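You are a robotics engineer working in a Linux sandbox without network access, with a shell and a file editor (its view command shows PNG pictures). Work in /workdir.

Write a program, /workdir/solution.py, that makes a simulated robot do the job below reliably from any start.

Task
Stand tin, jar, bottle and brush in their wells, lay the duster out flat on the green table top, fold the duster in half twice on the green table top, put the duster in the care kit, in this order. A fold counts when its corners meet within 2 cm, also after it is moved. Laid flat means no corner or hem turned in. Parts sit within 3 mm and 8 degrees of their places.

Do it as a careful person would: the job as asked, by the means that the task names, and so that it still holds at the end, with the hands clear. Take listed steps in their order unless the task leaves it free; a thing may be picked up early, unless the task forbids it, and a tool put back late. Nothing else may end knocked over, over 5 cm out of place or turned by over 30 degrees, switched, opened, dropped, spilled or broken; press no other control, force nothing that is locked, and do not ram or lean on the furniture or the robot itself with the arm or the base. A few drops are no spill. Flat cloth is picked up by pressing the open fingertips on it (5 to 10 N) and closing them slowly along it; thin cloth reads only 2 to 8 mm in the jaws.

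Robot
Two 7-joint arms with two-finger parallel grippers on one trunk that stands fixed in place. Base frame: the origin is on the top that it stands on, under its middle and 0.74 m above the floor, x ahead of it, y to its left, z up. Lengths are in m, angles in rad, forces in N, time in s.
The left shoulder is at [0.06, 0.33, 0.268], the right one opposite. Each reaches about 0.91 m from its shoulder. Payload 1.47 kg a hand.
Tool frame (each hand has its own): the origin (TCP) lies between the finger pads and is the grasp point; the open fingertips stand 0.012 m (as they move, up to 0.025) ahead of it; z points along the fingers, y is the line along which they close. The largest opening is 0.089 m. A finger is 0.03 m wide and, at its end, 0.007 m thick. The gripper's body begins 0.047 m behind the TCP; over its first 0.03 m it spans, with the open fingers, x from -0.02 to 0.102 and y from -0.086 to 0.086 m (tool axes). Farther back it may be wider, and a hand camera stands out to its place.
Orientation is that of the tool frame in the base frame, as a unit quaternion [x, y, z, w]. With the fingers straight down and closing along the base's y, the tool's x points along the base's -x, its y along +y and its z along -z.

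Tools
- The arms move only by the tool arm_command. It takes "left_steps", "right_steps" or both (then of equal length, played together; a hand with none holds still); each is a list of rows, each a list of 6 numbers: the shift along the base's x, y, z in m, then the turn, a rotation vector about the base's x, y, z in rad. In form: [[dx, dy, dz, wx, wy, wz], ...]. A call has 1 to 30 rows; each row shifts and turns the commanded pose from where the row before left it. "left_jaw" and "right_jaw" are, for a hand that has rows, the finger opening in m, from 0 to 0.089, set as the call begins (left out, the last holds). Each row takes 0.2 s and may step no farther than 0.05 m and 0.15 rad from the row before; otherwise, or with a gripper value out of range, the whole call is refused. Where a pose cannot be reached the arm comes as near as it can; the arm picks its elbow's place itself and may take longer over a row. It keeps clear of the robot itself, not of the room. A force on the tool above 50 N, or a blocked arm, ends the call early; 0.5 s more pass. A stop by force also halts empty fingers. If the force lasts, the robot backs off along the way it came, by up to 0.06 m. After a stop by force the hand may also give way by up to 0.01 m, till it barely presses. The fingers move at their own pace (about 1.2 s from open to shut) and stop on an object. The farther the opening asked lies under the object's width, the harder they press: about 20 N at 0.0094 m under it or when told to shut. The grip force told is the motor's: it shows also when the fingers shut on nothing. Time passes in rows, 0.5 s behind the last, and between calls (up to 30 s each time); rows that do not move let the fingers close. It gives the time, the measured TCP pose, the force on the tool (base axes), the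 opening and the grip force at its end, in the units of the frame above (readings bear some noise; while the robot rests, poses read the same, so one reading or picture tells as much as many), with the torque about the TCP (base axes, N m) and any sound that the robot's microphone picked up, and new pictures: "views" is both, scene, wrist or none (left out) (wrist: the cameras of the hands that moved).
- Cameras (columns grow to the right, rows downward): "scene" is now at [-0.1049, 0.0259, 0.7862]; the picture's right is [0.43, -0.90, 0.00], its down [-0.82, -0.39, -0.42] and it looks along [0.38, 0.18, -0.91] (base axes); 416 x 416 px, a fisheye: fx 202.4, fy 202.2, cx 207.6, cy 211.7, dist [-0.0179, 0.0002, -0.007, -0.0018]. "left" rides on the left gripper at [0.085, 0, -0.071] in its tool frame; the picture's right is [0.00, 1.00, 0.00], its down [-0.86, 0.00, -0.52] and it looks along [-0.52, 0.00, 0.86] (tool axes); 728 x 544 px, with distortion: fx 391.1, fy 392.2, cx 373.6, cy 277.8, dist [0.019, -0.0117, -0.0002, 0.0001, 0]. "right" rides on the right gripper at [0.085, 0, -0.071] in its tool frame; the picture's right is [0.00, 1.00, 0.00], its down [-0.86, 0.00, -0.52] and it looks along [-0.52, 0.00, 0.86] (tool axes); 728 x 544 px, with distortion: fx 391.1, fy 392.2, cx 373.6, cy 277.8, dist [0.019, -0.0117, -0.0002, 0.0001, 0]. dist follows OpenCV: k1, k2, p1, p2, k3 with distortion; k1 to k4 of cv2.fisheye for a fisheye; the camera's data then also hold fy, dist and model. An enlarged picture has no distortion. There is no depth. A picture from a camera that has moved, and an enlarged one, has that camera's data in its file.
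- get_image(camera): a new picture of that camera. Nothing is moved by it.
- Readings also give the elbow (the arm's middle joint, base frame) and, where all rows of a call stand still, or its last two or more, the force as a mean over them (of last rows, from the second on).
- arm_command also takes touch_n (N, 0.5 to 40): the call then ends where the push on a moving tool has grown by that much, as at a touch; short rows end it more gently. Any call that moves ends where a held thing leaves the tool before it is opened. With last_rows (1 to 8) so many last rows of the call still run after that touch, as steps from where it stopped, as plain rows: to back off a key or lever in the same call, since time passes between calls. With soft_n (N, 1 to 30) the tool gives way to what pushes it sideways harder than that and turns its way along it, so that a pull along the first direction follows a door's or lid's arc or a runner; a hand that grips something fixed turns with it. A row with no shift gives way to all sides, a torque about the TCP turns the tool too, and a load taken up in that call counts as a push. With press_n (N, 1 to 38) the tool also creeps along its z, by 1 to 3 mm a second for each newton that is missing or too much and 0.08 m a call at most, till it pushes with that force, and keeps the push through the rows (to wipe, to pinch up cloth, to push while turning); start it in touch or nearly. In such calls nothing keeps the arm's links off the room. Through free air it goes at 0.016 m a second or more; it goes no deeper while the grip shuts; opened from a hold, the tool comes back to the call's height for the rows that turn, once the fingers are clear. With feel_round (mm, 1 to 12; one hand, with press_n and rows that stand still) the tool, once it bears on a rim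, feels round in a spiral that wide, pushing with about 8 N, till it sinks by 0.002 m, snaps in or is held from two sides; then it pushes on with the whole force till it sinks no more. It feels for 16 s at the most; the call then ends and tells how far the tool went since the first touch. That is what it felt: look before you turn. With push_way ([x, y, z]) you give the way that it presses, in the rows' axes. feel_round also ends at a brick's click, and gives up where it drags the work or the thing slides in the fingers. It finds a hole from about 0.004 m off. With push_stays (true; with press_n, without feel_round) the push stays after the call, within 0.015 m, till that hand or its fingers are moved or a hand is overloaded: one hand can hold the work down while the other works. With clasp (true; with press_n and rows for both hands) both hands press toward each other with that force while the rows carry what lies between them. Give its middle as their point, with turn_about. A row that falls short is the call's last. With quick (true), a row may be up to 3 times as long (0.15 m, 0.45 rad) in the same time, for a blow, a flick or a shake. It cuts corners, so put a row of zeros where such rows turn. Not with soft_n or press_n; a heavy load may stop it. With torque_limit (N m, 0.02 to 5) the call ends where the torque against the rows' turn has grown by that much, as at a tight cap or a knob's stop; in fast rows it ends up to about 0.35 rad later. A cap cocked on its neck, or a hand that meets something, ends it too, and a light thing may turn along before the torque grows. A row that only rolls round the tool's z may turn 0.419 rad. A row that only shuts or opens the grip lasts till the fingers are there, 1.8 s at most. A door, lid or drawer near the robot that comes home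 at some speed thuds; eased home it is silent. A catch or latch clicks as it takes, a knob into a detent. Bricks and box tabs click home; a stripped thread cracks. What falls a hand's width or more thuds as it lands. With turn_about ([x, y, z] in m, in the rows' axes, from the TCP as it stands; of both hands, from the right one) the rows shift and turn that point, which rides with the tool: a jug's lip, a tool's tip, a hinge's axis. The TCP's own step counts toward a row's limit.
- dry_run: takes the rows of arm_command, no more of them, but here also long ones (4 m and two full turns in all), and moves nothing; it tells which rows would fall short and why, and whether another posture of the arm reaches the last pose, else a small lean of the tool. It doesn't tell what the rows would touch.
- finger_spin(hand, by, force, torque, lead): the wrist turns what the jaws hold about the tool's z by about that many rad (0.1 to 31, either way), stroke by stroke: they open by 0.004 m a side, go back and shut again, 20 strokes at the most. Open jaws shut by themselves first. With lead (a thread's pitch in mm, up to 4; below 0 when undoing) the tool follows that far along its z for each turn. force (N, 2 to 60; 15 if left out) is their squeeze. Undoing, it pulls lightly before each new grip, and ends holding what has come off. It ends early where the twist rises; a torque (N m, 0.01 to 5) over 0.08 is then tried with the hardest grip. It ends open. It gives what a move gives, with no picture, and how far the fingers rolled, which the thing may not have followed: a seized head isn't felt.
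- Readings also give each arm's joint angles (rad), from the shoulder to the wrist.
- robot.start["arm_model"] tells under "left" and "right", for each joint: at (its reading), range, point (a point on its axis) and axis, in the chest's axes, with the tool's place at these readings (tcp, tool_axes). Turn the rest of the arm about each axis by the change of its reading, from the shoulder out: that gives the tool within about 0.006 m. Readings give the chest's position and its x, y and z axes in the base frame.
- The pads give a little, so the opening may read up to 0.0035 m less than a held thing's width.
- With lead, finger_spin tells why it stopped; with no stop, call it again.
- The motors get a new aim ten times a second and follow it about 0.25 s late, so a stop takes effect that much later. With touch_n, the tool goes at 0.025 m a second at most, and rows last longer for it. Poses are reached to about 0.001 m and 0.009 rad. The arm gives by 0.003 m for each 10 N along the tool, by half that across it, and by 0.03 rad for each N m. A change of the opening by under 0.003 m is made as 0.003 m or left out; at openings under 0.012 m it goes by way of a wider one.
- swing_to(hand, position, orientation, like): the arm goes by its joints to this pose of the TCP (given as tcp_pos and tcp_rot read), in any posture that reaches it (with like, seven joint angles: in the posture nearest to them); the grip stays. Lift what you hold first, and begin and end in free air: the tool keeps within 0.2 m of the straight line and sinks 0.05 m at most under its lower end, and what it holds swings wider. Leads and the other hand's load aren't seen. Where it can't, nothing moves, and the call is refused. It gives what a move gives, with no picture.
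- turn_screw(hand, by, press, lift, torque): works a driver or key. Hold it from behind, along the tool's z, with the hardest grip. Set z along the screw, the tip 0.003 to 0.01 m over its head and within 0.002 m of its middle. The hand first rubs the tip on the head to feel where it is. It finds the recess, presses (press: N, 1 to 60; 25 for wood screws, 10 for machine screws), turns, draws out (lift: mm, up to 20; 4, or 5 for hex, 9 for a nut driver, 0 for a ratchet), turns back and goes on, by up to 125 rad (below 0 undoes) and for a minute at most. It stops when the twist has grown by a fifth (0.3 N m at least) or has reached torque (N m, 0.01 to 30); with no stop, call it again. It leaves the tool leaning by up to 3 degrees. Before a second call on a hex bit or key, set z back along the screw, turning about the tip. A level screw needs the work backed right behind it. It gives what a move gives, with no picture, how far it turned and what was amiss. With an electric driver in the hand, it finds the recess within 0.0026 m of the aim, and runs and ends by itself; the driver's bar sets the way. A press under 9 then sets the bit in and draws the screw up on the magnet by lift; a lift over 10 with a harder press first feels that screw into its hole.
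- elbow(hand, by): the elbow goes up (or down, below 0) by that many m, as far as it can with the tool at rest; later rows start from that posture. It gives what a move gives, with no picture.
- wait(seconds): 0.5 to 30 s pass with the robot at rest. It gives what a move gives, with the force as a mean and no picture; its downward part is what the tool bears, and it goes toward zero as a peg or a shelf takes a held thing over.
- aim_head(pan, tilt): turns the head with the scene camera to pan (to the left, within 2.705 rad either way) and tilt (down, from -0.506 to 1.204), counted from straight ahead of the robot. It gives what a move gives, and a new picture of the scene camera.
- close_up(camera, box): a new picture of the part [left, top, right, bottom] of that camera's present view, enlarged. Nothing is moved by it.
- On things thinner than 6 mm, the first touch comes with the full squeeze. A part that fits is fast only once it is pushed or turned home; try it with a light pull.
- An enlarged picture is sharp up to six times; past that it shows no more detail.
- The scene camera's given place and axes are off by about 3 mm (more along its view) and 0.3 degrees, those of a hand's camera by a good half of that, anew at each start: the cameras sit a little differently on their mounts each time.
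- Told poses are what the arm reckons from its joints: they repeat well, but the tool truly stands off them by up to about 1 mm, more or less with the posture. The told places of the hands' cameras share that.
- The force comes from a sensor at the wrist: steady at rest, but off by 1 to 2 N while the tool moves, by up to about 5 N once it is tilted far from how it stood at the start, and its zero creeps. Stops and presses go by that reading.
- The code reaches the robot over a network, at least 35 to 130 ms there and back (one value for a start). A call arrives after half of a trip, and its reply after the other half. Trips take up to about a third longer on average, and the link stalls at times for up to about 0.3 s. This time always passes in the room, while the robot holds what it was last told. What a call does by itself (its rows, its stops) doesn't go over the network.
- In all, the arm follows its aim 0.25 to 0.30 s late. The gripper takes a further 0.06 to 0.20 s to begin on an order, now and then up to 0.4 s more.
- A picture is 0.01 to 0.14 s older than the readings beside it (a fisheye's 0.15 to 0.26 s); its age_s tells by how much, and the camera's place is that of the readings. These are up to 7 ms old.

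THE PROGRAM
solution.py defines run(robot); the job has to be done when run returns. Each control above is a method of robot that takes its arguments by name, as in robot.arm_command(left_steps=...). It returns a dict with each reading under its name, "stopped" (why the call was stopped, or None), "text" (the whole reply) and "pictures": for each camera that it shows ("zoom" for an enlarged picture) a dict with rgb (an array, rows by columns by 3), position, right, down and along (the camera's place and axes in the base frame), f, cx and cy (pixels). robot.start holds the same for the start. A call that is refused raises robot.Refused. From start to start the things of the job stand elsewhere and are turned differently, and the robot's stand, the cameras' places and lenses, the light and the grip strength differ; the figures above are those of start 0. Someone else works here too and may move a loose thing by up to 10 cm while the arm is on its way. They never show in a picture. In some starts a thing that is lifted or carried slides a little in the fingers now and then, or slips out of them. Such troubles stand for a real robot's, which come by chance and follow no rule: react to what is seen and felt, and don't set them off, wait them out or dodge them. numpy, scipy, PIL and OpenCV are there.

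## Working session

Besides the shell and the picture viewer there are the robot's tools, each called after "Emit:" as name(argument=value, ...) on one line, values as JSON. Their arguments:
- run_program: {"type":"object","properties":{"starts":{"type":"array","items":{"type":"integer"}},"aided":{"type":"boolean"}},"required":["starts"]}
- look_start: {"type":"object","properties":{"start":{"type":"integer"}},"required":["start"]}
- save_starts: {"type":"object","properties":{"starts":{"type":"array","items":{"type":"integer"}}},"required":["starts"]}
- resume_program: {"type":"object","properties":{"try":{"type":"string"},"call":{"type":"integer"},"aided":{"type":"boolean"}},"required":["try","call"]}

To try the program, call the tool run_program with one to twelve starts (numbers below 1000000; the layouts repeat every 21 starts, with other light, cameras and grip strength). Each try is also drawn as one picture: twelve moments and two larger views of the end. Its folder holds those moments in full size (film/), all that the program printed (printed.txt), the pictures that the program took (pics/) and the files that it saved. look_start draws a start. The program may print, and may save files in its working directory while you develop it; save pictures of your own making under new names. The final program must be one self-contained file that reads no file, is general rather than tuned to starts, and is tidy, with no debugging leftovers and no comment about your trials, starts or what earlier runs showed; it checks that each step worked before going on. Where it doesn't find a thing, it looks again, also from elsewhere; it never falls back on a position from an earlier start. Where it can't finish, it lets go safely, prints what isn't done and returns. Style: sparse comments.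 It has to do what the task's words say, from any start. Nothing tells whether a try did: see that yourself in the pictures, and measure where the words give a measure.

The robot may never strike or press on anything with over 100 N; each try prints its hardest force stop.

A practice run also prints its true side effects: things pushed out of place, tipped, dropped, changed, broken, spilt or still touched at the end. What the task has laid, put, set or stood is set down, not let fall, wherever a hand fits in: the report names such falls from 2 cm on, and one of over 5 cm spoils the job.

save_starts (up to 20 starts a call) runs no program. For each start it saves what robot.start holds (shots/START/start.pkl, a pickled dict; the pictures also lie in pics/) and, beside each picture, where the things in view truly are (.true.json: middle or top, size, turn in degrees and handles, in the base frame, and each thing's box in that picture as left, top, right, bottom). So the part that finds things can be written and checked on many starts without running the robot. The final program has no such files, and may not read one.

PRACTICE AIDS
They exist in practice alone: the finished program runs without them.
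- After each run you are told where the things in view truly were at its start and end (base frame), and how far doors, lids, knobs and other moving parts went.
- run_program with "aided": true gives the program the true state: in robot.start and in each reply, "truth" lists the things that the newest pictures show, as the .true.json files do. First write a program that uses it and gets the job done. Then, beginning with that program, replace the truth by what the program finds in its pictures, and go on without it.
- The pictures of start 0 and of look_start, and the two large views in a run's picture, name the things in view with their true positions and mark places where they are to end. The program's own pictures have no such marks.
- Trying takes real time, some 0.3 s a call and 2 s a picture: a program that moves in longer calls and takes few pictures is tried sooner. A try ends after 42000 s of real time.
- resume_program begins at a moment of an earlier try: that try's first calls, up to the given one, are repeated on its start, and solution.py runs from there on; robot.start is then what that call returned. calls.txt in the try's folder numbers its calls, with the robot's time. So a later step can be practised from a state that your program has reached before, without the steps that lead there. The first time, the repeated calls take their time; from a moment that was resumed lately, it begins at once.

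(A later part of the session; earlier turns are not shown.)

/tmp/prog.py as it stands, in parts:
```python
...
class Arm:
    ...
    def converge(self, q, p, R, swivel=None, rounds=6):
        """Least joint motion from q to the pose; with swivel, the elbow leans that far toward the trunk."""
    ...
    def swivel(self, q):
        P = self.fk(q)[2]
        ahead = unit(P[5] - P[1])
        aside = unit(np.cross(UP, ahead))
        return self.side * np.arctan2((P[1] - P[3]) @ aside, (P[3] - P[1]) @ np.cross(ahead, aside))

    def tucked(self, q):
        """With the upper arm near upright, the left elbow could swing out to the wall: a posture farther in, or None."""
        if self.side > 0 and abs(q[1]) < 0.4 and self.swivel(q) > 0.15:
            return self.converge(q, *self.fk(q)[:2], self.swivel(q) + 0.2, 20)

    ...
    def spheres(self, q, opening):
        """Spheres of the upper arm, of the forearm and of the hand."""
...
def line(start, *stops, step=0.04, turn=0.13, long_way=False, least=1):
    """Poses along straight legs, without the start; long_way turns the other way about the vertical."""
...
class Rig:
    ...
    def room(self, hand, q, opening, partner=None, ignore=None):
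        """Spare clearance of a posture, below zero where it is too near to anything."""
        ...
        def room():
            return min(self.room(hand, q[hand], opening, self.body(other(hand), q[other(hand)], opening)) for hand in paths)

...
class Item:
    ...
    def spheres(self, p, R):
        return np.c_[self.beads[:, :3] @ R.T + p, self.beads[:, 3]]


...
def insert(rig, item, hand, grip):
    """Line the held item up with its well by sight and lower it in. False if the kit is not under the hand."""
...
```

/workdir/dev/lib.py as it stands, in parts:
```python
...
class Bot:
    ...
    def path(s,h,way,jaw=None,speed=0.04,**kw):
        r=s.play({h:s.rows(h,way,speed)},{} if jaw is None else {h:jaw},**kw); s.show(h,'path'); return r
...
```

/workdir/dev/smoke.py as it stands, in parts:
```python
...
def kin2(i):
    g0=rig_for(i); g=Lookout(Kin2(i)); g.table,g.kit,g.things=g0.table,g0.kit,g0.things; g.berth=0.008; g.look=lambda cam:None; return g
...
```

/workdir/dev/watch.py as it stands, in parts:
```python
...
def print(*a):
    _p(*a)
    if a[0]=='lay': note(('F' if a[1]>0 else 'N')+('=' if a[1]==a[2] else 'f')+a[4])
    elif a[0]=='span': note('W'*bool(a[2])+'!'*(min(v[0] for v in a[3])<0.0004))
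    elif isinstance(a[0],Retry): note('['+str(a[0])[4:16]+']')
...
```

```bash
cd /workdir && cat src/70_hands.py src/80_flatten.py; cat dev/watch.py dev/full.py dev/smoke.py dev/harness.py
```

```text
# ---------------------------------------------------------------- handling cloth

NOBODY = np.zeros((0, 4))


def tip_pose(point, R, opening=0.0):
    """The tool pose with the fingertips over a point and their lowest corner at its height."""
    return point + 0.015 * abs(R[2, 0]) * UP - tip_length(opening) * R[:, 2], R


def follows(rig, hand, q, poses, jaw):
    """Whether one arm can go down with open fingers to the third of these poses, and on with shut ones."""
    postures = rig.trace(hand, q, line(*poses[:3]), jaw, NOBODY) and rig.trace(hand, q, line(*poses), 0.01, NOBODY)
    return bool(postures) and (hand == "right" or min(abs(q[1]) for q in postures) > 0.25)


class Errand:
    """One hand's poses for a move on the cloth: over it, just above it, and on with shut fingers."""

    def __init__(self, rig, hand, poses, jaw, paired=False):
        aside = [0, -0.12 * (paired and hand == "right"), 0]
        self.rig, self.hand, self.jaw = rig, hand, jaw
        self.poses = [(at(poses[0][0] + aside, 0.17), poses[0][1])] + poses

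    def suits(self, q):
        return follows(self.rig, self.hand, q, self.poses, self.jaw)

    def postures(self):
        found = self.rig.postures(self.hand, *self.poses[0], self.jaw, NOBODY)
        return list(itertools.islice(filter(self.suits, found), 3))


def stops_of(errands):
    return [dict(zip((errand.hand for errand in errands), poses)) for poses in zip(*(errand.poses for errand in errands))]


def agree(rig, errands, postures):
    stops, jaw = stops_of(errands), max(errand.jaw for errand in errands)
    return len(errands) == 1 or all(rig.trace_both(together(*part), postures, opening, strict=True)
                                    for part, opening in ((stops[:3], jaw), (stops, 0.01)))


def rehearse(rig, errands):
    """Postures from which the hands can play their errands together, or None."""
    if not all(errand.postures for errand in errands):
        return None
    choices = itertools.product(*([(errand.hand, q) for q in errand.postures] for errand in errands))
    return next((choice for choice in map(dict, choices) if agree(rig, errands, choice)), None)


def get_ready(rig, errands):
    """Bring the empty hands over the cloth, in postures that suit their errands."""
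    postures = rehearse(rig, errands)
    if postures is None:
        return False
    for hand in HANDS[::-1]:
        if hand not in postures or hand == "right" and len(postures) == 2:
            rig.park(hand)
    for errand in errands:
        def suits(q):
            return errand.suits(q) and agree(rig, errands, postures | {errand.hand: q})

        if not rig.travel(errand.hand, *errand.poses[0], errand.jaw, suits):
            return False
        postures[errand.hand] = rig.joints(errand.hand)
    play(rig, stops_of(errands)[1], jaws={errand.hand: errand.jaw for errand in errands})
    return True


def can_play(rig, *stops):
    return rig.trace_both(together({hand: rig.aims[hand] for hand in stops[0]}, *stops), give=0.01) is not None


def play(rig, *stops, step=0.04, jaws=None, **options):
    if not can_play(rig, *stops):
        raise Retry("the arms cannot make that move")
    paths = together({hand: rig.aims[hand] for hand in stops[0]}, *stops, step=step)
    reply = rig.glide(paths, jaws, **options)
    if not reply["stopped"] and any(norm(rig.pose(hand)[0] - path[-1][0]) > 0.02 for hand, path in paths.items()):
        raise Retry("an arm fell short")
    return reply


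def press(rig, hands, force, **options):
    """Lower the fingers from just above the cloth till they press on it."""
    for _ in range(8):
        before = [rig.pose(hand)[0][2] for hand in hands]
        rig.call("arm_command", **{hand + "_steps": [STILL] * 5 for hand in hands}, press_n=force, push_way=[0, 0, -1], **options)
        if all(z - rig.pose(hand)[0][2] < 0.001 for hand, z in zip(hands, before)):
            return


def descend(rig, stop):
    if play(rig, stop, step=0.01, touch_n=6)["stopped"] and max(tips(rig, hand)[2] for hand in stop) > 0.024:
        raise Retry("something is under the fingers")


def pinch(rig, hands, force):
    """Gather cloth between the pressing fingers. Only a last close from a narrow gap brings the full squeeze."""
    press(rig, hands, force)
    for _ in range(3):
        rig.set_jaws({hand: 0.005 for hand in hands}, 5, press_n=force, push_way=[0, 0, -1])
        rig.set_jaws({hand: 0.0 for hand in hands}, 4, press_n=force, push_way=[0, 0, -1])
        hands = [hand for hand in hands if rig.state[hand + "_finger_force"] < 12 and rig.opening(hand) < 0.005]
        if not hands:
            return


def take_up(rig, errands, force, tries=3):
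    """Go down and pinch; fingers that come up empty try again from a wider gap."""
    for attempt in range(tries):
        stop, jaws = stops_of(errands)[2], {errand.hand: min(errand.jaw + 0.012 * attempt, 0.089) for errand in errands}
        if attempt:
            play(rig, {hand: (p + 0.008 * UP, R) for hand, (p, R) in stop.items()})
            rig.set_jaws(jaws)
        descend(rig, stop)
        pinch(rig, list(stop), force + 1.5 * attempt)
        errands = [errand for errand in errands if not holding(rig, errand.hand)]
        if not errands:
            return
    raise Retry("the duster is not between the fingers")


def leaning(rig, hand, point, yaw, opening=0.0, level=False):
    """A pose with the fingertips at a point, leant as the reach asks; level keeps both tips at one height."""
    arm = rig.arms[hand]
    tilt = np.interp(arm.reach(point) + 0.3 * max(point[2] - 0.12, 0), [0.14, 0.33, 0.58, 0.85], [-0.65, 0, 0, 0.6])
    if level:
        along = np.cos(yaw - arm.bearing(point))
        return tip_pose(point, down(yaw, np.clip(tilt * along / (0.85 * along ** 2 + 0.15), -0.55, 0.55)), opening)
    return tip_pose(point, turned(at(-tilt * perp(heading(arm.bearing(point))), 0.0)) @ down(yaw), opening)


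def tips(rig, hand):
    p, R = rig.aims[hand]
    return p + tip_length(0.0) * R[:, 2]


def tighten(rig, safe, most):
    """Draw the hands apart to a span that the cloth surely has, then on till it pulls; gives the span."""
    way = unit(at(tips(rig, "left") - tips(rig, "right"), 0.0))

    def span():
        return norm(tips(rig, "left") - tips(rig, "right"))

    def pull_at(goal):
        stop = {hand: (rig.aims[hand][0] + sign * (goal - span()) / 2 * way, rig.aims[hand][1]) for hand, sign in zip(HANDS, (1, -1))}
        play(rig, stop)
        return (rig.force("right") - rig.force("left")) @ way / 2

    if safe < most - 0.01:
        slack = pull_at(safe - 0.01)
        for goal in np.arange(safe, most, 0.007):
            if pull_at(goal) > slack + 0.9:
                return goal - 0.008
    return most


def holding(rig, hand):
    return 0.0004 < rig.opening(hand) < 0.02


def release(rig):
    """Lower what the fingers may hold, open them and lift them clear."""
    shut = [hand for hand in HANDS if rig.opening(hand) < 0.025]
    for hand in (hand for hand in shut if holding(rig, hand) and tips(rig, hand)[2] > 0.06):
        path = line(rig.aims[hand], (rig.aims[hand][0] - (tips(rig, hand)[2] - 0.045) * UP, rig.aims[hand][1]), step=0.02)
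        while path and not rig.trace(hand, rig.joints(hand), path, 0.01):
            path.pop()
        if path:
            rig.glide({hand: path})
    if shut:
        rig.set_jaws({hand: 0.04 for hand in shut})
    for hand in HANDS:
        if tips(rig, hand)[2] < 0.09:
            rig.shift(hand, (0.1 - tips(rig, hand)[2]) * UP, step=0.03)


# ---------------------------------------------------------------- laying the duster flat

SIGN = {"left": 1, "right": -1}
SPAN = 0.25


def lane(rig):
    """The middle of the free strip of table beside the kit."""
    edge = placed(KIT_HALF * np.array([[1, 1], [1, -1], [-1, 1], [-1, -1]]), rig.kit)[:, 1].max()
    return max(edge + SIDE / 2 + 0.025, 0.12)


class Hold:
    """A grip on the very edge at a corner: one finger lands on the cloth, the other on the table beside it."""

    def __init__(self, outline, corner, side, flip):
        self.side, self.out = side, heading(angle_of(-corner.inward) + side * (np.pi - max(corner.angle, 1.2)) / 2)
        depth = np.interp(np.degrees(corner.angle), [60, 90, 135], [0.038, 0.032, 0.026] if side else [0.042, 0.039, 0.028])
        self.inner = inner = corner.point + depth * corner.inward
        self.inset = depth / np.sqrt(2)
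        rim = np.roll(outline.rim, 40 - corner.index, 0)[:80] - inner
        self.jaw = float(np.clip((rim[np.abs(rim @ perp(self.out)) < 0.014] @ self.out).max(initial=0.0) + 0.003, 0.02, 0.05))
        self.point, self.yaw = inner + self.jaw / 2 * self.out, angle_of(self.out) + flip * np.pi / 2

    def approach(self, rig, hand):
        return [leaning(rig, hand, at(self.point, z), self.yaw, opening, True)
                for z, opening in ((0.06, self.jaw), (0.007, self.jaw), (0.035, 0.0))]


def holds_at(outline, corner):
    return [Hold(outline, corner, side, flip) for side in (0, 1, -1) for flip in (1, -1)]


def let_lie(rig, outs):
    """Open the fingers and brush the tips that they held outward."""
    rig.glide({hand: [(rig.aims[hand][0] + at(t * out, z), rig.aims[hand][1]) for t, z in
                      ((0, -0.004), (0, -0.004), (0.005, -0.004), (0.011, -0.004), (0.018, -0.004), (0.025, -0.004),
                       (0.032, -0.003), (0.036, 0.015), (0.036, 0.05), (0.036, 0.085))]
               for hand, out in outs.items()}, {hand: 0.024 for hand in outs})


class Lay:
    """The way of two hands that hang the cloth from a corner each and draw it onto the table, along x or against it."""

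    def __init__(self, rig, corners, way):
        across = corners["left"].point - corners["right"].point
        self.rig, self.way, self.width = rig, way, norm(across)
        self.centre, self.turn = corners["right"].point + across / 2, wrap(np.pi / 2 - angle_of(across))
        self.ahead = np.sign(sum(corner.inward for corner in corners.values()) @ perp(across))
        self.end = np.array([rig.table[1] - (0.07 if way > 0 else 0.325), lane(rig)])

    def out(self, hand, hold):
        """The way from the laid cloth's corner out through the fingers."""
        slant = wrap(angle_of([self.ahead, SIGN[hand]]) + hold.side * np.pi / 4 - angle_of([self.ahead, 0]))
        return heading(angle_of([self.way, 0]) + slant * self.way * self.ahead)

    def pose(self, hand, hold, share, centre, z, span):
        change = self.turn + wrap(angle_of(self.way * self.ahead * self.out(hand, hold)) - angle_of(hold.out) - self.turn)
        point = centre + SIGN[hand] * span / 2 * heading(np.pi / 2 - (1 - share) * self.turn)
        return leaning(self.rig, hand, at(point, z), hold.yaw + share * change)

    def lift(self, hand, hold):
        hang = self.end - [0.3 * self.way, 0]
        return [self.pose(hand, hold, share, self.centre + (hang - self.centre) * share ** 2, z, min(self.width - 0.055, 0.22))
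                for share, z in ((0.1, 0.17), (0.55, 0.28), (1, 0.31))]

    def draw(self, hand, hold, span, wipe=False):
        """With wipe, the cloth is drawn in over the table's far edge, which turns out what is tucked under."""
        path = ((-0.345, 0.3), (-0.345, 0.12), (-0.22, 0.04)) if wipe else ((-0.3, 0.28), (-0.255, 0.25))
        return [self.pose(hand, hold, 1, self.end + [t * self.way, 0], z, span) for t, z in path + ((-0.015, 0.012), (0, 0.008))]

    def errand(self, hand, hold):
        poses = hold.approach(self.rig, hand) + self.lift(hand, hold) + self.draw(hand, hold, SPAN)
        poses.append((poses[-1][0] + at(0.036 * self.out(hand, hold), 0.01), poses[-1][1]))
        return Errand(self.rig, hand, poses, hold.jaw, True)


def lays(rig, outline, pair, ways):
    """The ways to lay the cloth from this pair of corners, the likeliest first."""
    for way, order in itertools.product(ways, (1, -1)):
        corners = dict(zip(HANDS, sorted(pair, key=lambda corner: -corner.point[1])[::order]))
        lay, options = Lay(rig, corners, way), []
        for hand in HANDS:
            holds = sorted(holds_at(outline, corners[hand]), key=lambda hold: abs(lay.out(hand, hold)[1]))
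            options.append([(hold, errand) for hold in holds for errand in [lay.errand(hand, hold)] if errand.postures])
            if not options[-1]:
                break
        else:
            for (i, left), (k, right) in sorted(itertools.product(*map(enumerate, options)), key=lambda two: two[0][0] + two[1][0])[:8]:
                yield lay, dict(zip(HANDS, (left[0], right[0]))), [left[1], right[1]]


def spread(rig, outline, pair, ways, wipe):
    """Hang the cloth from two corners and draw it onto the table. False if the hands cannot get at them."""
    for lay, holds, errands in lays(rig, outline, pair, ways):
        if get_ready(rig, errands):
            break
    else:
        return False

    def draw(span, wipe=False):
        return [dict(zip(HANDS, poses)) for poses in zip(*(lay.draw(hand, holds[hand], span, wipe) for hand in HANDS))]

    print('lay', lay.way, lay.ahead, round(lay.turn, 2), ''.join('BCD'[int(round(abs(lay.out(h, holds[h])[1]) * 1.8))] for h in HANDS))
    stops = stops_of(errands)
    take_up(rig, errands, 6)
    play(rig, *stops[3:7], step=0.03)
    span = tighten(rig, norm(holds["left"].inner - holds["right"].inner), SIDE - sum(hold.inset for hold in holds.values()))
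    wipe = wipe and lay.way < 0 and all(holding(rig, hand) for hand in HANDS) and can_play(rig, *draw(span, True))
    print('span', round(span, 3), wipe, [(rig.opening(h), rig.state[h + '_finger_force']) for h in HANDS])
    play(rig, *draw(span, wipe), step=0.03)
    let_lie(rig, {hand: lay.out(hand, holds[hand]) for hand in HANDS})
    return True


def draw_out(rig, outline, corner):
    """Hang the cloth from one corner and draw it onto the table. False if no hand can get at it."""
    far, near = rig.table[1] - 0.06, rig.table[1] - 0.37
    for hand, hold, way in itertools.product(HANDS, holds_at(outline, corner), sorted((1, -1), key=lambda w: w * corner.inward[0])):
        start, end = (near, far)[::way]
        yaw = hold.yaw + wrap(angle_of([way, 0]) - angle_of(hold.out))
        poses = hold.approach(rig, hand) + [leaning(rig, hand, at(hold.point, 0.2), hold.yaw)]
        poses += [leaning(rig, hand, np.array([x, lane(rig), z]), yaw)
                  for x, z in ((start, 0.42), (start, 0.35), (end - 0.02 * way, 0.02), (end, 0.008), (end + 0.036 * way, 0.018))]
        errands = [Errand(rig, hand, poses, hold.jaw)]
        if get_ready(rig, errands):
            stops = stops_of(errands)
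            take_up(rig, errands, 6)
            play(rig, *stops[3:-1], step=0.03)
            let_lie(rig, {hand: np.array([way, 0.0])})
            return True
    return False


def promise(outline, a, b, held):
    """How likely two corners of the outline are neighbouring corners of the cloth, or lead to them."""
    distance = norm(a.point - b.point)
    fit = np.interp(distance, [0.13, 0.22, SIDE - 0.02, SIDE + 0.012, SIDE + 0.04], [0.0, 0.5, 1.0, 1.0, 0.0])
    novelty = (1.0, 0.9, 0.2)[sum(any(norm(corner.point - point) < 0.06 for point in held) for corner in (a, b))]
    return a.quality * b.quality * novelty * fit * np.interp(outline.waviness(a, b), [0.008, 0.03], [1.0, 0.7])


def shortfalls(outline):
    """How far each of the four corners stays behind the point where its hems would meet."""
    quad, rim, found = outline.quad(), outline.rim, []
    for k, point in enumerate(quad):
        normals, offsets = [], []
        for step in (1, -1):
            along = unit(quad[(k + step) % 4] - point)
            hem = rim[(np.abs((rim - point) @ along - 0.085) < 0.045) & (np.abs((rim - point) @ perp(along)) < 0.04)]
            if len(hem) < 20:
                return np.ones(4)
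            normals.append(np.linalg.svd(hem - hem.mean(0), full_matrices=False)[2][1])
            offsets.append(normals[-1] @ hem.mean(0))
        out = unit(point - outline.centre)
        found.append(np.linalg.lstsq(normals, offsets, rcond=None)[0] @ out - (rim @ out).max())
    return np.array(found)


def lies_flat(outline, patience):
    return outline.area > (1.0 - 0.006 * patience) * SIDE ** 2 and sides_of(outline.quad()).min() > SIDE - 0.016 \
        and shortfalls(outline).max() < 0.009 + 0.001 * patience


def lay_anew(rig, outline, held, one_handed):
    """Hang the cloth from its best corners and lay it down; gives the points where it was let go."""
    share = outline.area / SIDE ** 2
    pairs = [(promise(outline, *pair, held if share < 0.75 else []) * rig.chance.uniform(0.85, 1.0), pair)
             for pair in itertools.combinations(outline.corners, 2)]
    pairs = [pair for score, pair in sorted(pairs, key=lambda entry: -entry[0]) if score > 0]
    ways = (-1, 1) if share > 0.55 or rig.chance.random() < 0.5 else (1, -1)
    if not one_handed and any(spread(rig, outline, pair, ways, share > 0.55) for pair in pairs[:5]):
        return [tips(rig, hand)[:2] for hand in HANDS]
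    corners = sorted(outline.corners, key=lambda corner: -corner.quality ** 2 * norm(corner.point - outline.centre)
                     * rig.chance.uniform(0.8, 1.0))
    any(draw_out(rig, outline, corner) for corner in corners)
    return []


def flatten(rig):
    """Gives the outline of the duster, laid flat."""
    best, stalls, held, near_misses = 0.0, 0, [], 0
    for _ in range(16):
        try:
            outline = overlook(rig)
            share = outline.area / SIDE ** 2
            if lies_flat(outline, min(near_misses, 4)):
                return outline
            near_misses += share > 0.97
            best, stalls = (share, 0) if share > best + 0.05 else (best, stalls + 1)
            held = lay_anew(rig, outline, held, share < 0.28 or stalls > 3 and share < 0.6)
            best *= bool(held)
        except Retry as trouble:
            print(trouble)
            release(rig)
    raise GiveUp("the duster is not laid flat")


# wraps the cloth steps to log what they saw and chose
import pickle, os
harness.quiet(globals())
LOG=[]
def _truth(rig):
    try: return rig.robot.thing('duster')
    except Exception: return None
def _wrap():
    G=globals(); o0=G['overlook']
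    def overlook(rig,*a,**k):
        o=o0(rig,*a,**k); t=_truth(rig); cam=[c for c in rig.state['pictures']][0]
        LOG.append(dict(kit=rig.kit,table=rig.table,mask=np.packbits(o.mask),grid=(o.grid[0,0],o.mask.shape),pic=f'rec/{rig.robot.n:03d}_{cam}.png',n=rig.robot.n,rim=o.rim,area=o.area,corners=[(c.point,c.inward,c.quality) for c in o.corners],truth=t,marks=[],note=''))
        print(f'look n={rig.robot.n} area {o.area/SIDE**2:.3f} sides',(sides_of(o.quad())*1000).round().astype(int),t and t['lies_open'],(shortfalls(o)*1000).round() if o.area>0.9*SIDE**2 else ''); save(); return o
    G['overlook']=overlook
    p0=G['pinch']
    def pinch(rig,slides,force,*a,**k):
        if LOG: LOG[-1]['marks']+=[(h,tips(rig,h)[:2]) for h in slides]
        r=p0(rig,slides,force,*a,**k); print('pinched n=',rig.robot.n,[rig.opening(h) for h in slides]); note(' '.join(f'{h[0]}{rig.opening(h)*1000:.1f}'+'w'*(rig.state[h+'_finger_force']<12) for h in slides)); return r
    G['pinch']=pinch
    d0=G['spread']
    def spread(rig,*a):
        ok=d0(rig,*a)
        if not ok: note('x')
        return ok
    G['spread']=spread
    t0=G['tighten']
    def tighten(rig,*a):
        s=t0(rig,*a); note(f's{s*1000:.0f}'); return s
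    G['tighten']=tighten
_p=print
def print(*a):
    _p(*a)
    if a[0]=='lay': note(('F' if a[1]>0 else 'N')+('=' if a[1]==a[2] else 'f')+a[4])
    elif a[0]=='span': note('W'*bool(a[2])+'!'*(min(v[0] for v in a[3])<0.0004))
    elif isinstance(a[0],Retry): note('['+str(a[0])[4:16]+']')
def note(s):
    if LOG: LOG[-1]['note']+=' '+s; save()
def save(): pickle.dump(LOG,open('log.pkl','wb'))
_wrap()
def start(robot):
    robot=harness.Spy(robot); g=Lookout(robot); return robot,g
def resumed(robot):
    """A rig for a resumed try, with the items in their wells."""
    import json
    robot,g=start(robot); robot.tag='cloth'; i=int(os.getcwd().split('start')[-1])%21
    f=pickle.load(open(f'/workdir/shots/{i}/start.pkl','rb')); st=g.state; g.state=f; g.find_table(); g.state=st
    T=json.load(open(f'/workdir/shots/{i}/pics/000_scene.true.json')); T=T if isinstance(T,list) else T.get('things',T)
    k=[t for t in T if t['name']=='care kit' and 'centre' in t][0]; g.kit=np.r_[k['centre'][:2],np.radians(k['yaw'])]
    for it in ITEMS: g.filled.add(it.name); g.note(it,upright(placed(it.well,g.kit),g.kit[2],WELL_FLOOR))
    return robot,g
def snap(g,*cams):
    keep=g.state.get('pictures')
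    for c in cams: g.call('get_image',camera=c)
    g.state['pictures']=keep
def zoom(g,pt,half=45):
    v=g.look('scene'); u=v.project(np.array(pt)); g.call('close_up',camera='scene',box=[int(u[0]-half),int(u[1]-half),int(u[0]+half),int(u[1]+half)])
def corners(robot): return np.array(robot.thing('duster')['own_corners'])
def true_pair(o,robot,which):
    C=corners(robot)[:,:2]; k=np.argsort(C[:,0]); k=k[:2] if which=='near' else k[2:] if which=='far' else which
    return [min(o.corners,key=lambda c:norm(c.point-C[i])) for i in k]
import sys; sys.path.insert(0,'/workdir/dev')
import harness,traceback; harness.load(globals()); exec(open('/workdir/dev/watch.py').read())
def run(robot):
    robot,g=start(robot); g.find_table()
    try:
        for item in ITEMS: stand(g,item)
        print('items done n=',robot.n); robot.tag='cloth'; g.berth=0.008
        flatten(g); print('FLAT n=',robot.n)
    except GiveUp as e: print('GIVEUP',e)
    except Exception: print('CRASH',traceback.format_exc()[-400:].replace('\n',' '))
import sys; sys.path.insert(0,'/workdir/dev')
import harness,pickle,glob,time,numpy as np
src=open('/workdir/dev/fake.py').read().replace('from fit1 import *','')
harness.load(globals()); exec(src)
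def outline_of(e):
    if 'mask' in e:
        o,shape=e['grid']; G=np.stack(np.meshgrid(*[np.arange(n)*CELL for n in shape],indexing='ij'),-1)+o
        return Outline(G,np.unpackbits(e['mask'])[:shape[0]*shape[1]].reshape(shape).astype(bool))
    G=plan_grid(e['rim'].mean(0),0.3,CELL); m=np.zeros(G.shape[:2],np.uint8)
    cv2.fillPoly(m,[((e['rim']-G[0,0])/CELL).round().astype(np.int32)[:,::-1]],1); return Outline(G,m>0)
def square(c,yaw,half=SIDE/2+0.002):
    G=plan_grid(c,0.25,CELL); return Outline(G,box(half)(local(G,np.r_[c,yaw])))
class Kin2(Kin):
    def out(s):
        r=super().out()
        for h in HANDS: r.update({h+'_opening':max(s.o[h],0.0015),h+'_finger_force':20,h+'_contact_force':[0,0,0]})
        return r
def kin2(i):
    g0=rig_for(i); g=Lookout(Kin2(i)); g.table,g.kit,g.things=g0.table,g0.kit,g0.things; g.berth=0.008; g.look=lambda cam:None; return g
def logs(pat): return [(int(d.split('start')[-1])%21,e) for d in sorted(glob.glob('/workdir/runs/'+pat)) for e in pickle.load(open(d+'/log.pkl','rb'))]
if __name__=='__main__':
    L=iter([e for i,e in logs('049_start4')][:8]+[logs('058_start4')[1][1]])
    def overlook(rig,*a):
        o=outline_of(next(L)); print('look',round(o.area/SIDE**2,2),(shortfalls(o)*1000).round()); return o
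    t=time.time()
    try: flatten(kin2(4))
    except StopIteration: print('end')
    print(time.time()-t)
"""Loads the program from src/ and wraps the robot to log and record."""
import glob, pickle, time, sys, os
import numpy as np, cv2
np.set_printoptions(precision=4, suppress=True, linewidth=170)
def source():
    return ''.join(open(f).read() for f in sorted(glob.glob('/workdir/src/*.py')))
def load(ns):
    src=source()
    path=os.path.abspath('prog.py') if '/runs/' in os.getcwd() else '/tmp/prog.py'
    open(path,'w').write(src)
    exec(compile(src,path,'exec'),ns)
class Spy:
    def __init__(s,robot,loud=False):
        s.loud=loud; s.robot=robot; s.Refused=robot.Refused; s.start=dict(robot.start); s.n=0; s.t0=time.time(); s.tag=''; s.truth=s.start.get('truth'); s.last=s.start; s.k=0
        if 'arm_model' not in s.start:
            s.start['arm_model']=pickle.load(open('/workdir/shots/0/start.pkl','rb'))['arm_model']
        os.makedirs('rec',exist_ok=True)
    def __getattr__(s,name):
        def f(**kw):
            try: r=getattr(s.robot,name)(**kw)
            except s.Refused as e:
                open('trace.txt','a').write(f'   REFUSED {name} {str(e)[:300]}\n'); raise
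            s.n+=1; s.last={**s.last,**r}
            if r.get('truth'): s.truth=r['truth']
            extra=[l for l in r['text'].split('\n') if not l.startswith(('clock','left_','right_','chest','head','hardest','stops so','left joints','right joints'))]
            hs=[h for h in('left','right') if h+'_steps' in kw or kw.get('hand')==h]
            opts={k:(round(v,4) if isinstance(v,float) else v) for k,v in kw.items() if k not in('left_steps','right_steps','like','position','orientation','hand','box')}
            msg=f"[{s.n} t={r.get('clock')} {time.time()-s.t0:.0f}s] {name} {opts}"
            for h in hs:
                if h+'_tcp_pos' in r: msg+=f" {h[0].upper()} n={len(kw.get(h+'_steps',[]))} p={r[h+'_tcp_pos']} F={r[h+'_contact_force']} o={r[h+'_opening']}/{r[h+'_finger_force']}"
            if extra and name not in('get_image','close_up'): msg+='\n      > '+' | '.join(extra).replace("the force on the tool changed by as much as was asked; the commanded pose now lies on the row's line, as far along as the tool got","touch")[:400]
            for c,p in r.get('pictures',{}).items():
                s.k+=1; fn=f'rec/{s.n:03d}_{c}'
                cv2.imwrite(fn+'.png',p['rgb'][...,::-1])
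                pickle.dump(({k:v for k,v in p.items() if k!='rgb'},{k:v for k,v in s.last.items() if k not in('pictures','text','arm_model')},s.tag),open(fn+'.pkl','wb'))
                for t in r.get('truth',[]):
                    if t['name']=='duster' and s.tag.startswith('cloth'): msg+=f"\n      cloth {t['own_corners']} open {t['lies_open']} top {t['top_z']} "+str({k:v for k,v in t.items() if k not in('own_corners','lies_open','top_z','name','corners','centre','box')})
            (print(msg,flush=True) if s.loud else 0); open('trace.txt','a').write(msg+'\n'+''.join(f"      q{h[0]} {r.get(h+'_joint angles')}\n" for h in hs))
            return r
        return f
    def thing(s,name):
        return next(t for t in s.truth if name in t['name'])
def rec(fn):
    p,st,tag=pickle.load(open(fn[:-4]+'.pkl','rb')); p['rgb']=np.ascontiguousarray(cv2.imread(fn[:-4]+'.png')[...,::-1]); return p,st,tag
def quiet(ns):
    def p(*a): open('trace.txt','a').write('## '+' '.join(str(x) for x in a)+'\n')
    ns['print']=p
```

```bash
cd /workdir && ls runs | tail -12; cat dev/ctx.sh dev/notes.sh; grep -n -A40 '^\[299 ' runs/061_start0/trace.txt | cut -c1-330 | head -60
```

```text
060_start0
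060_start1
060_start19
060_start3
060_start5
060_start8
061_start0
061_start19
061_start2
061_start3
061_start5
061_start8
#!/bin/bash
# ctx.sh run pattern before after [nth]
f=/workdir/runs/$1/trace.txt; n=$(grep -nE "$2" $f | sed -n "${5:-1}p" | cut -d: -f1)
sed -n "$((n-$3)),$((n+$4))p" $f | grep -v "cloth \[" | grep -vE "${SKIP:-zzz}" | sed -E "s/'//g; s/ t=[0-9.]* [0-9]*s//; s/arm_command //; s/, /,/g; s/,push_way: \[0,0,-1\]//; s/([0-9]\.[0-9]{3})[0-9]+/\1/g; s/the commanded pose is now the measured one//; s/^ +/ /" | cut -c1-${W:-190}
#!/bin/bash
# usage: notes.sh run-prefix [grep-v pattern]
for d in /workdir/runs/$1_start*; do echo -n "== ${d##*_}: "; grep -E '^##|REFUSED|out of reach|thud|passed its|block' $d/trace.txt | grep -vE "${2:- err }" | sed 's/^## //' | cut -c1-${3:-90} | tr '\n' ';' | cut -c1-${4:-900}; echo; done
722:[299 t=607.6 1068s] arm_command {} R n=20 p=[0.3314, -0.3851, 0.3304] F=[-1.0, 0.6, -0.8] o=0.024/0.0
723-      qr [0.915, -1.37, -0.539, 2.541, -0.752, 1.59, 0.569]
724-[300 t=610.8 1069s] arm_command {'left_jaw': 0.089} L n=13 p=[0.3175, 0.1275, 0.3605] F=[-0.6, 0.7, 0.0] o=0.0889/0.1
725-      ql [-0.159, -1.044, 0.613, 2.398, 0.417, 1.274, 0.253]
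726-[301 t=None 1070s] get_image {'camera': 'left'}
727-      cloth [[0.604, 0.354, -0.002], [0.597, 0.095, -0.09], [0.437, -0.018, 0.001], [0.353, 0.26, 0.014]] open 0.81 top 0.015 {}
728-## look n=301 area 0.804 sides [261 292 174 305] 0.81 
729-[302 t=615.3 1075s] arm_command {'left_jaw': 0.0254} L n=7 p=[0.4956, 0.2718, 0.2274] F=[-0.3, 0.6, 0.2] o=0.0255/0.1
730-      ql [-0.616, -0.243, 0.724, 2.265, 0.15, 0.948, 0.225]
731-[303 t=616.4 1076s] elbow {'by': -0.012} L n=0 p=[0.4951, 0.2719, 0.2273] F=[-0.8, 0.6, 0.0] o=0.0255/0.0
732-      ql [-0.911, -0.344, 0.984, 2.262, 0.304, 0.97, 0.108]
733-[304 t=617.7 1077s] arm_command {} L n=3 p=[0.5482, 0.3169, 0.1905] F=[-0.8, 0.8, 0.1] o=0.0255/0.0
734-      > the left forearm leant on something, up to 74 N | stopped in row 3 (left hand): the arm was blocked (forearm on something outside); the commanded pose is now the measured one
735-      ql [-1.056, 0.168, 1.138, 2.072, -0.225, 0.974, 0.466]
736-[305 t=620.1 1080s] elbow {'by': 0.0032} L n=0 p=[0.548, 0.3183, 0.1903] F=[-0.6, 0.6, -0.1] o=0.0255/0.1
737-      > the left forearm leant on something, up to 23 N
738-      ql [-1.056, 0.168, 1.136, 2.072, -0.225, 0.974, 0.466]
739-[306 t=621.0 1081s] elbow {'by': 0.0032} L n=0 p=[0.548, 0.3183, 0.1903] F=[-0.9, 0.5, 0.1] o=0.0255/0.0
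740-      > the left forearm leant on something, up to 16 N
741-      ql [-1.056, 0.168, 1.136, 2.072, -0.225, 0.974, 0.466]
742-[307 t=622.0 1082s] elbow {'by': 0.0032} L n=0 p=[0.548, 0.3183, 0.1903] F=[-0.7, 0.6, 0.0] o=0.0255/0.0
743-      > the left forearm leant on something, up to 16 N
744-      ql [-1.056, 0.168, 1.136, 2.072, -0.225, 0.974, 0.466]
745-[308 t=622.9 1082s] elbow {'by': 0.0032} L n=0 p=[0.548, 0.3183, 0.1903] F=[-0.6, 0.6, 0.2] o=0.0255/0.0
746-      > the left forearm leant on something, up to 16 N
747-      ql [-1.056, 0.168, 1.136, 2.072, -0.225, 0.974, 0.466]
748-[309 t=623.8 1083s] elbow {'by': 0.0033} L n=0 p=[0.548, 0.3183, 0.1903] F=[-0.5, 0.4, 0.3] o=0.0255/0.1
749-      > the left forearm leant on something, up to 16 N
750-      ql [-1.056, 0.168, 1.136, 2.072, -0.225, 0.974, 0.466]
751-[310 t=624.7 1083s] elbow {'by': 0.0033} L n=0 p=[0.548, 0.3183, 0.1903] F=[-0.8, 0.5, 0.1] o=0.0255/0.0
752-      > the left forearm leant on something, up to 16 N
753-      ql [-1.056, 0.168, 1.136, 2.072, -0.225, 0.974, 0.466]
754-[311 t=626.9 1086s] arm_command {} L n=2 p=[0.4839, 0.3281, 0.2192] F=[-0.9, 0.8, -0.2] o=0.0255/0.1
755-      > the left forearm leant on something, up to 17 N
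756-      ql [-1.091, -0.311, 1.019, 2.232, 0.293, 1.073, -0.079]
757-[312 t=627.9 1087s] elbow {'by': -0.0168} L n=0 p=[0.4844, 0.3279, 0.2193] F=[-0.5, 0.6, -0.1] o=0.0255/0.1
758-      ql [-1.293, -0.445, 1.173, 2.217, 0.449, 1.129, -0.204]
759-[313 t=628.9 1087s] arm_command {} L n=2 p=[0.4195, 0.3329, 0.2502] F=[-0.8, 0.6, -0.1] o=0.0255/0.1
760-      ql [-1.058, -0.648, 0.859, 2.334, 0.497, 1.299, -0.452]
761-[314 t=630.3 1088s] arm_command {'left_jaw': 0.0254} L n=3 p=[0.5105, 0.3346, 0.2024] F=[-0.9, 0.6, -0.1] o=0.0255/0.1
762-      ql [-1.511, -0.286, 1.419, 2.145, 0.325, 1.065, -0.086]
```

```bash
cd /workdir && grep -h '^      > ' runs/0[45]*/trace.txt runs/06*/trace.txt | sed 's/[0-9.-]\+/N/g' | cut -c1-260 | sort | uniq -c | sort -rn | head -40; cat dev/fake.py; cat dev/lshow.py
```

```text
    209       > stopped in row N (right hand): touch
    101       > stopped in row N (left hand): touch
     33       > right hand out of reach, approached as far as the arm can: row N (row N: the arm would meet the other arm; short by N m and N rad)
     11       > the left wrist leant on something, up to N N
      8       > stopped in row N (right hand): the held thing left the tool; the commanded pose is now the measured one
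      7       > the left forearm leant on something, up to N N
      2       > the right forearm leant on something, up to N N
      2       > stopped in row N (left hand): the held thing left the tool; the commanded pose is now the measured one
      1       > the right wrist leant on something, up to N N
      1       > the left forearm leant on something, up to N N | stopped in row N (left hand): the arm was blocked (forearm on something outside); the commanded pose is now the measured one
      1       > left hand out of reach, approached as far as the arm can: row N (row N: the arm would meet the other arm; short by N m and N rad)
      1       > left hand out of reach, approached as far as the arm can: row N
import sys; sys.path.insert(0,'/workdir/dev')
from fit1 import *
import json
class Fake:
    Refused=ValueError
    def __init__(s,i=0): s.start=pickle.load(open(f'/workdir/shots/{i}/start.pkl','rb'))
def things(i):
    T=json.load(open(f'/workdir/shots/{i}/pics/000_scene.true.json')); return T if isinstance(T,list) else T.get('things',T)
def rig_for(i,cls=None):
    g=(cls or Lookout)(Fake(i)); g.find_table()
    k=[t for t in things(i) if t['name']=='care kit' and 'centre' in t][0]
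    g.kit=np.r_[k['centre'][:2],np.radians(k['yaw'])]
    for it in ITEMS: g.filled.add(it.name); g.note(it,upright(placed(it.well,g.kit),g.kit[2],WELL_FLOOR))
    return g
class Kin(Fake):
    """Plays the moves on the kinematic model."""
    def __init__(s,i):
        super().__init__(i); c=np.array(s.start['chest position']); s.A={h:Arm(s.start['arm_model'][h],c) for h in HANDS}
        s.q={h:np.array(s.start[h+'_joint angles']) for h in HANDS}; s.o={h:0.089 for h in HANDS}; s.log=[]; s.start.update(s.out())
    def out(s):
        r=dict(text='',stopped=None,clock=1.0)
        for h in HANDS:
            p,R=s.A[h].fk(s.q[h])[:2]; r.update({h+'_tcp_pos':p,h+'_tcp_rot':Rotation.from_matrix(R).as_quat(),h+'_joint angles':s.q[h],h+'_opening':s.o[h]})
        return r
    def arm_command(s,**k):
        for h in HANDS:
            p,R=s.A[h].fk(s.q[h])[:2]; s.o[h]=k.get(h+'_jaw',s.o[h])
            for r in k.get(h+'_steps',[]):
                p=p+r[:3]; R=turned(r[3:])@R; q=s.A[h].converge(s.q[h],p,R); s.q[h]=s.q[h] if q is None else q
        s.log.append('m'); return s.out()
    def swing_to(s,hand,like,**k): s.q[hand]=np.array(like); s.log.append('S'); return s.out()
    def elbow(s,hand,by):
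        a=s.A[hand]; q=s.q[hand]; p,R,P,_=a.fk(q); w=a.swivel(q)
        c=[a.converge(q,p,R,w+d,20) for d in np.linspace(-0.4,0.4,17) if (w+d)*w>=0]
        s.q[hand]=min((v for v in c if v is not None),key=lambda v:abs(a.fk(v)[2][3,2]-P[3,2]-by)); s.log.append('e'); return s.out()
def kin_for(i):
    g0=rig_for(i); g=Lookout(Kin(i)); g.table,g.kit,g.things=g0.table,g0.kit,g0.things; g.berth=0.008; g.look=lambda cam:None; return g
"""lshow.py cols px run[:from:to]...: the logged looks as plan views"""
import sys,glob,os,pickle; sys.path.insert(0,'/workdir/dev')
from cshow import *
def cell(d,e,px,half=0.24):
    f=d+'/'+e['pic']; p,st,tag=harness.rec(f); v=View(p); rim=e['rim']
    c=(rim.min(0)+rim.max(0))/2; half=max(0.12,(rim.max(0)-rim.min(0)).max()/2+0.045); s=px/(2*half)
    G=plan_grid(c,half,0.5/s)[::-1,::-1]; im=v.pixels(p['rgb'][...,::-1].copy(),v.project(at(G,0.003))); im=cv2.resize(im,(px,px),interpolation=cv2.INTER_AREA)
    im=np.clip((im*v.gain[::-1]-40)*1.25,0,255).astype(np.uint8)
    uv=lambda q:(int(px/2-(q[1]-c[1])*s),int(px/2-(q[0]-c[0])*s))
    t=e['truth']
    if t:
        for i,q in enumerate(t['own_corners']): cv2.circle(im,uv(q),3,(255,255,0),1,cv2.LINE_AA); cv2.putText(im,str(i),(uv(q)[0]+3,uv(q)[1]+10),0,0.3,(255,255,0),1,cv2.LINE_AA)
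    for pt,inw,q in e['corners']:
        if q>0.3: cv2.putText(im,f'{min(q*10,9):.0f}',tuple(np.add(uv(pt-0.016*inw),(-3,3)).tolist()),0,0.33,(255,255,255),1,cv2.LINE_AA)
    for h,q in e['marks']: cv2.drawMarker(im,uv(q),(255,0,0) if h=='left' else (0,0,160),cv2.MARKER_CROSS,7,2)
    cv2.putText(im,f"{d.split('start')[-1]}#{e['n']} {e['area']/SIDE**2:.2f}/{t['lies_open'] if t else ''}",(2,10),0,0.35,(255,255,255),1,cv2.LINE_AA)
    cv2.putText(im,e['note'],(0,px-3),0,0.33,(255,255,255),1,cv2.LINE_AA)
    return im
def sheet(ims,cols,out='viz/m.png'):
    while len(ims)%cols: ims.append(ims[0]*0)
    cv2.imwrite(out,np.vstack([np.hstack(ims[i:i+cols]) for i in range(0,len(ims),cols)]))
if __name__=='__main__':
    ims=[]
    for a in sys.argv[3:]:
        name,*r=a.split(':'); sl=slice(*[int(x) if x else None for x in r]) if r else slice(None)
        for d in sorted(glob.glob('/workdir/runs/'+name+'*' if 'start' not in name else '/workdir/runs/'+name),key=lambda d:int(d.split('start')[-1])):
            if os.path.exists(d+'/log.pkl'): ims+=[cell(d,e,int(sys.argv[2])) for e in pickle.load(open(d+'/log.pkl','rb'))[sl]]
    sheet(ims,int(sys.argv[1]))
```

```bash
cd /workdir && grep -H 'leant on' runs/0[3456]*/trace.txt | sed 's/runs\///; s/trace.txt: *> //' | cut -c1-110 | sort | uniq -c | head -30; grep -H 'out of reach' runs/0[56]*/trace.txt | cut -d/ -f2 | uniq -c; cat > /tmp/t1.py <<'E'
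import sys; sys.path.insert(0,'/workdir/dev')
exec(open('/workdir/dev/smoke.py').read().split("if __name__")[0])
g=kin2(0); a=g.arms['left']; print(g.table)
for q in ([-0.616, -0.243, 0.724, 2.265, 0.15, 0.948, 0.225],[-0.911, -0.344, 0.984, 2.262, 0.304, 0.97, 0.108],[-1.056, 0.168, 1.138, 2.072, -0.225, 0.974, 0.466]):
    q=np.array(q); u,l,t=a.spheres(q,0.025); m=np.vstack([u[5:],l]); print(round(a.swivel(q),2),(m[:,1]+m[:,3]).max(),a.fk(q)[2][3],g.room('left',q,0.025))
q=np.array([-0.911, -0.344, 0.984, 2.262, 0.304, 0.97, 0.108]); p,R=a.fk(q)[:2]; P,S=a.fk(np.array([-1.056, 0.168, 1.138, 2.072, -0.225, 0.974, 0.466]))[:2]
for pose in line((p,R),(P,S),step=0.01):
    q=a.converge(q,*pose); u,l,t=a.spheres(q,0.025); m=np.vstack([u[5:],l]); print(q,round(a.swivel(q),2),(m[:,1]+m[:,3]).max(),a.tucked(q) is not None)
E
python /tmp/t1.py
```

```text
      1 044_start1/the left wrist leant on something, up to 19 N
      1 044_start1/the right wrist leant on something, up to 27 N
      1 046_start4/the left wrist leant on something, up to 5 N
      1 047_start4/the left wrist leant on something, up to 16 N
      1 047_start4/the left wrist leant on something, up to 17 N
      1 047_start5/the left wrist leant on something, up to 26 N
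      1 047_start5/the left wrist leant on something, up to 28 N
      1 048_start3/the left wrist leant on something, up to 5 N
      1 048_start5/the left wrist leant on something, up to 23 N
      1 048_start5/the left wrist leant on something, up to 30 N
      1 048_start5/the right forearm leant on something, up to 41 N
      1 048_start5/the right forearm leant on something, up to 43 N
      2 049_start5/the left wrist leant on something, up to 13 N
      5 061_start0/the left forearm leant on something, up to 16 N
      1 061_start0/the left forearm leant on something, up to 17 N
      1 061_start0/the left forearm leant on something, up to 23 N
      1 061_start0/the left forearm leant on something, up to 74 N | stopped in row 3 (left hand): the arm was blocked
[-0.1    0.59  -0.33   0.475]
0.19 0.4223718396264497 [0.0539 0.283  0.5618] 0.04762816037355033
0.33 0.3838931607062939 [0.051  0.2468 0.5536] 0.08279999999999998
-0.17 0.5077752420819664 [0.1366 0.3682 0.5531] -0.03777524208196642
[-0.9472 -0.2985  1.0146  2.2435  0.266   0.9608  0.1317] 0.29 0.39346356529121906 True
[-0.9846 -0.2493  1.0476  2.2239  0.2215  0.9526  0.1605] 0.24 0.4045583615009744 True
[-1.0225 -0.1948  1.0829  2.2032  0.1686  0.9458  0.1958] 0.19 0.41757012607103267 True
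[-1.0592 -0.1329  1.1194  2.1812  0.1044  0.9412  0.2396] 0.13 0.43304729504571315 False
[-1.0899 -0.0611  1.1531  2.1575  0.0256  0.9403  0.2942] 0.06 0.45153519078419957 False
[-1.1047  0.0204  1.1745  2.1313 -0.0662  0.9457  0.3584] -0.02 0.47251467176440953 False
[-1.0949  0.1019  1.1724  2.1025 -0.1568  0.9583  0.4209] -0.1 0.4927215551266086 False
[-1.0666  0.1721  1.1499  2.0718 -0.2304  0.9749  0.47  ] -0.17 0.5089079936042342 False
```

```bash
cd /workdir && cat dev/exp.py; cat dev/zs.py; for r in 034 035 036 037 038 039 040; do for d in runs/${r}_*; do echo $d; grep 'cloth \[' $d/trace.txt | tail -2 | cut -c1-160; done; done
```

```text
def setup(robot):
    robot=harness.Spy(robot); g=Lookout(robot); robot.tag='cloth'
    g.table=np.array([-0.09,0.59,-0.45,0.475]); g.kit=np.array([0.446,-0.211,1.55])
    harness.quiet(globals())
    return robot,g
def corners(robot): return np.array(robot.thing('duster')['own_corners'])
def now(g,hands=HANDS): return {h:g.aims[h] for h in hands}
def snap(g,*cams):
    for c in cams or ('scene',): g.call('get_image',camera=c)
def things_from_truth(g,robot):
    for it in ITEMS:
        try: t=robot.thing(it.name); g.note(it,upright(t['centre'][:2],np.radians(t['yaw'])+np.pi/2,t['foot_top_z'][0]))
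        except StopIteration: pass
def zoomat(g,cam,pt,half=120):
    u=View(g.state['pictures'][cam]).project(at(pt,0.0)); u=np.clip(u,[half,half*0.75],[728-half,544-half*0.75])
    keep=g.state['pictures']
    g.call('close_up',camera=cam,box=[int(u[0]-half),int(u[1]-half*0.75),int(u[0]+half),int(u[1]+half*0.75)]); g.state['pictures']=keep
def overhead(g,c,h=0.44,hand='left'):
    for yaw in (0.0,-0.4,0.4,-0.8):
        R=down(yaw,0.5); p=at(c,h)-R@[0.085,0,-0.071]-at(0.03*heading(yaw),0)
        if g.park(other(hand)) and g.travel(hand,p,R,0.089): break
    snap(g,hand)
def why(g,paths,opening=0.01):
    q={h:g.joints(h) for h in HANDS}
    for k,poses in enumerate(zip(*paths.values())):
        for h,pose in zip(paths,poses):
            q[h]=g.arms[h].advance(q[h],*pose)
            if q[h] is None: return f'row {k} {h} no ik'
        for h in paths:
            arm=g.arms[h]; upper,lower,tool=arm.spheres(q[h],opening); partner=g.body(other(h),q[other(h)],opening); moving=np.vstack([upper[5:],lower,tool])
            T=dict(slack=(arm.slack(q[h])-0.04)/10,wall=g.table[3]-0.005-(moving[:,1]+moving[:,3]).max(),far=g.table[1]+0.12-(tool[:,0]+tool[:,3]).max(),trunk=gap(moving,TRUNK)-0.015,partner=gap(moving,partner)-0.005,
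                   self=gap(np.vstack([lower[3:],tool]),upper[:9])-0.01,things=gap(tool,np.vstack(list(g.things.values())))-0.004 if g.things else 1,ground=(tool[:,2]-tool[:,3]*0.9-g.ground(tool)).min()+0.002,low=(lower[:,2]-lower[:,3]).min()-0.05)
            bad={n:round(float(v),4) for n,v in T.items() if v<0}
            if bad: return f'row {k} {h} {bad} q={q[h].round(2)} p={poses[0][0].round(3)}'
def terms(g,h,q,opening,partner=NOBODY):
    arm=g.arms[h]; upper,lower,tool=arm.spheres(q,opening); moving=np.vstack([upper[5:],lower,tool])
    T=dict(slack=(arm.slack(q)-0.04)/10,wall=g.table[3]-0.005-(moving[:,1]+moving[:,3]).max(),far=g.table[1]+0.12-(tool[:,0]+tool[:,3]).max(),trunk=gap(moving,TRUNK)-0.015,partner=gap(moving,partner)-0.005,
           self=gap(np.vstack([lower[3:],tool]),upper[:9])-0.01,things=gap(tool,np.vstack(list(g.things.values())))-0.004 if g.things else 1,ground=(tool[:,2]-tool[:,3]*0.9-g.ground(tool)).min()+0.002,low=(lower[:,2]-lower[:,3]).min()-0.05,
           q2=abs(q[1])-0.25 if h=='left' else 1)
    return {n:round(float(v),4) for n,v in T.items() if v<0}
def diagnose(g,S,jaw):
    ok={}
    for h in S[0]:
        ok[h]=[]
        for sw in (0.8,1.0,0.55,0.3,0) if h=='left' else (0,-0.35,0.35,-0.7,0.7):
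            q=q0=g.arms[h].posture(*S[0][h],sw); msg='no start' if q is None else None
            for k in range(len(S)-1):
                for pose in line(S[k][h],S[k+1][h]):
                    if msg: break
                    q=g.arms[h].advance(q,*pose)
                    bad='ik' if q is None else terms(g,h,q,jaw if k==0 else 0.01)
                    if bad: msg=f'leg {k} {bad} {pose[0].round(2)}'
            print(h,sw,msg)
            if not msg: ok[h].append(q0)
    if len(ok)==2 and all(ok.values()):
        for h in ok: g.state[h+'_joint angles']=ok[h][0]
        print('both',why(g,together(*S)))
"""zs.py cols px run: logged looks, then the zooms"""
import sys,glob; sys.path.insert(0,'/workdir/dev')
from lshow import *
px=int(sys.argv[2]); ims=[]
for r in sys.argv[3:]:
  for d in glob.glob('/workdir/runs/'+r+'*'):
    L=[(e['n'],cell(d,e,px)) for e in pickle.load(open(d+'/log.pkl','rb'))]
    L+=[(int(f.split('/')[-1][:3]),cv2.resize(cv2.imread(f),(px,px),interpolation=cv2.INTER_AREA)) for f in glob.glob(d+'/rec/*zoom.png')]
    ims+=[im for n,im in sorted(L,key=lambda e:e[0])]
sheet(ims,int(sys.argv[1]))
runs/034_start2
      cloth [[0.411, 0.295, 0.006], [0.424, 0.267, 0.001], [0.398, -0.002, 0.001], [0.396, 0.006, 0.006]] open 0.48 top 0.021 {}
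      cloth [[0.439, 0.304, 0.009], [0.437, 0.27, 0.001], [0.397, 0.003, 0.001], [0.395, 0.015, 0.006]] open 0.51 top 0.013 {}
runs/035_start2
      cloth [[0.417, 0.198, 0.001], [0.517, 0.213, 0.001], [0.519, 0.068, 0.001], [0.41, 0.167, 0.006]] open 0.31 top 0.043 {}
      cloth [[0.417, 0.198, 0.001], [0.517, 0.213, 0.002], [0.518, 0.067, 0.001], [0.41, 0.168, 0.006]] open 0.32 top 0.043 {}
runs/036_start2
      cloth [[0.402, 0.271, 0.004], [0.424, 0.252, 0.001], [0.392, 0.061, 0.009], [0.395, 0.082, 0.014]] open 0.39 top 0.028 {}
      cloth [[0.402, 0.27, 0.004], [0.424, 0.253, 0.001], [0.381, 0.047, 0.003], [0.384, 0.064, 0.007]] open 0.43 top 0.028 {}
runs/037_start2
      cloth [[0.414, 0.173, 0.001], [0.445, 0.191, 0.005], [0.408, 0.16, 0.001], [0.411, 0.174, 0.007]] open 0.22 top 0.041 {}
      cloth [[0.414, 0.173, 0.001], [0.445, 0.191, 0.003], [0.409, 0.16, 0.001], [0.411, 0.175, 0.006]] open 0.26 top 0.024 {}
runs/038_start2
      cloth [[0.41, 0.142, 0.001], [0.434, 0.164, 0.013], [0.413, 0.129, 0.002], [0.414, 0.145, 0.018]] open 0.21 top 0.033 {}
      cloth [[0.41, 0.142, 0.001], [0.434, 0.164, 0.013], [0.413, 0.129, 0.002], [0.414, 0.145, 0.018]] open 0.21 top 0.033 {}
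runs/039_start2
      cloth [[0.446, 0.193, 0.001], [0.489, 0.159, 0.006], [0.438, 0.087, 0.001], [0.412, 0.158, 0.001]] open 0.23 top 0.047 {}
      cloth [[0.446, 0.192, 0.001], [0.489, 0.159, 0.006], [0.438, 0.087, 0.001], [0.412, 0.158, 0.001]] open 0.23 top 0.047 {}
runs/040_start2grep: runs/040_start2/trace.txt: No such file or directory
```

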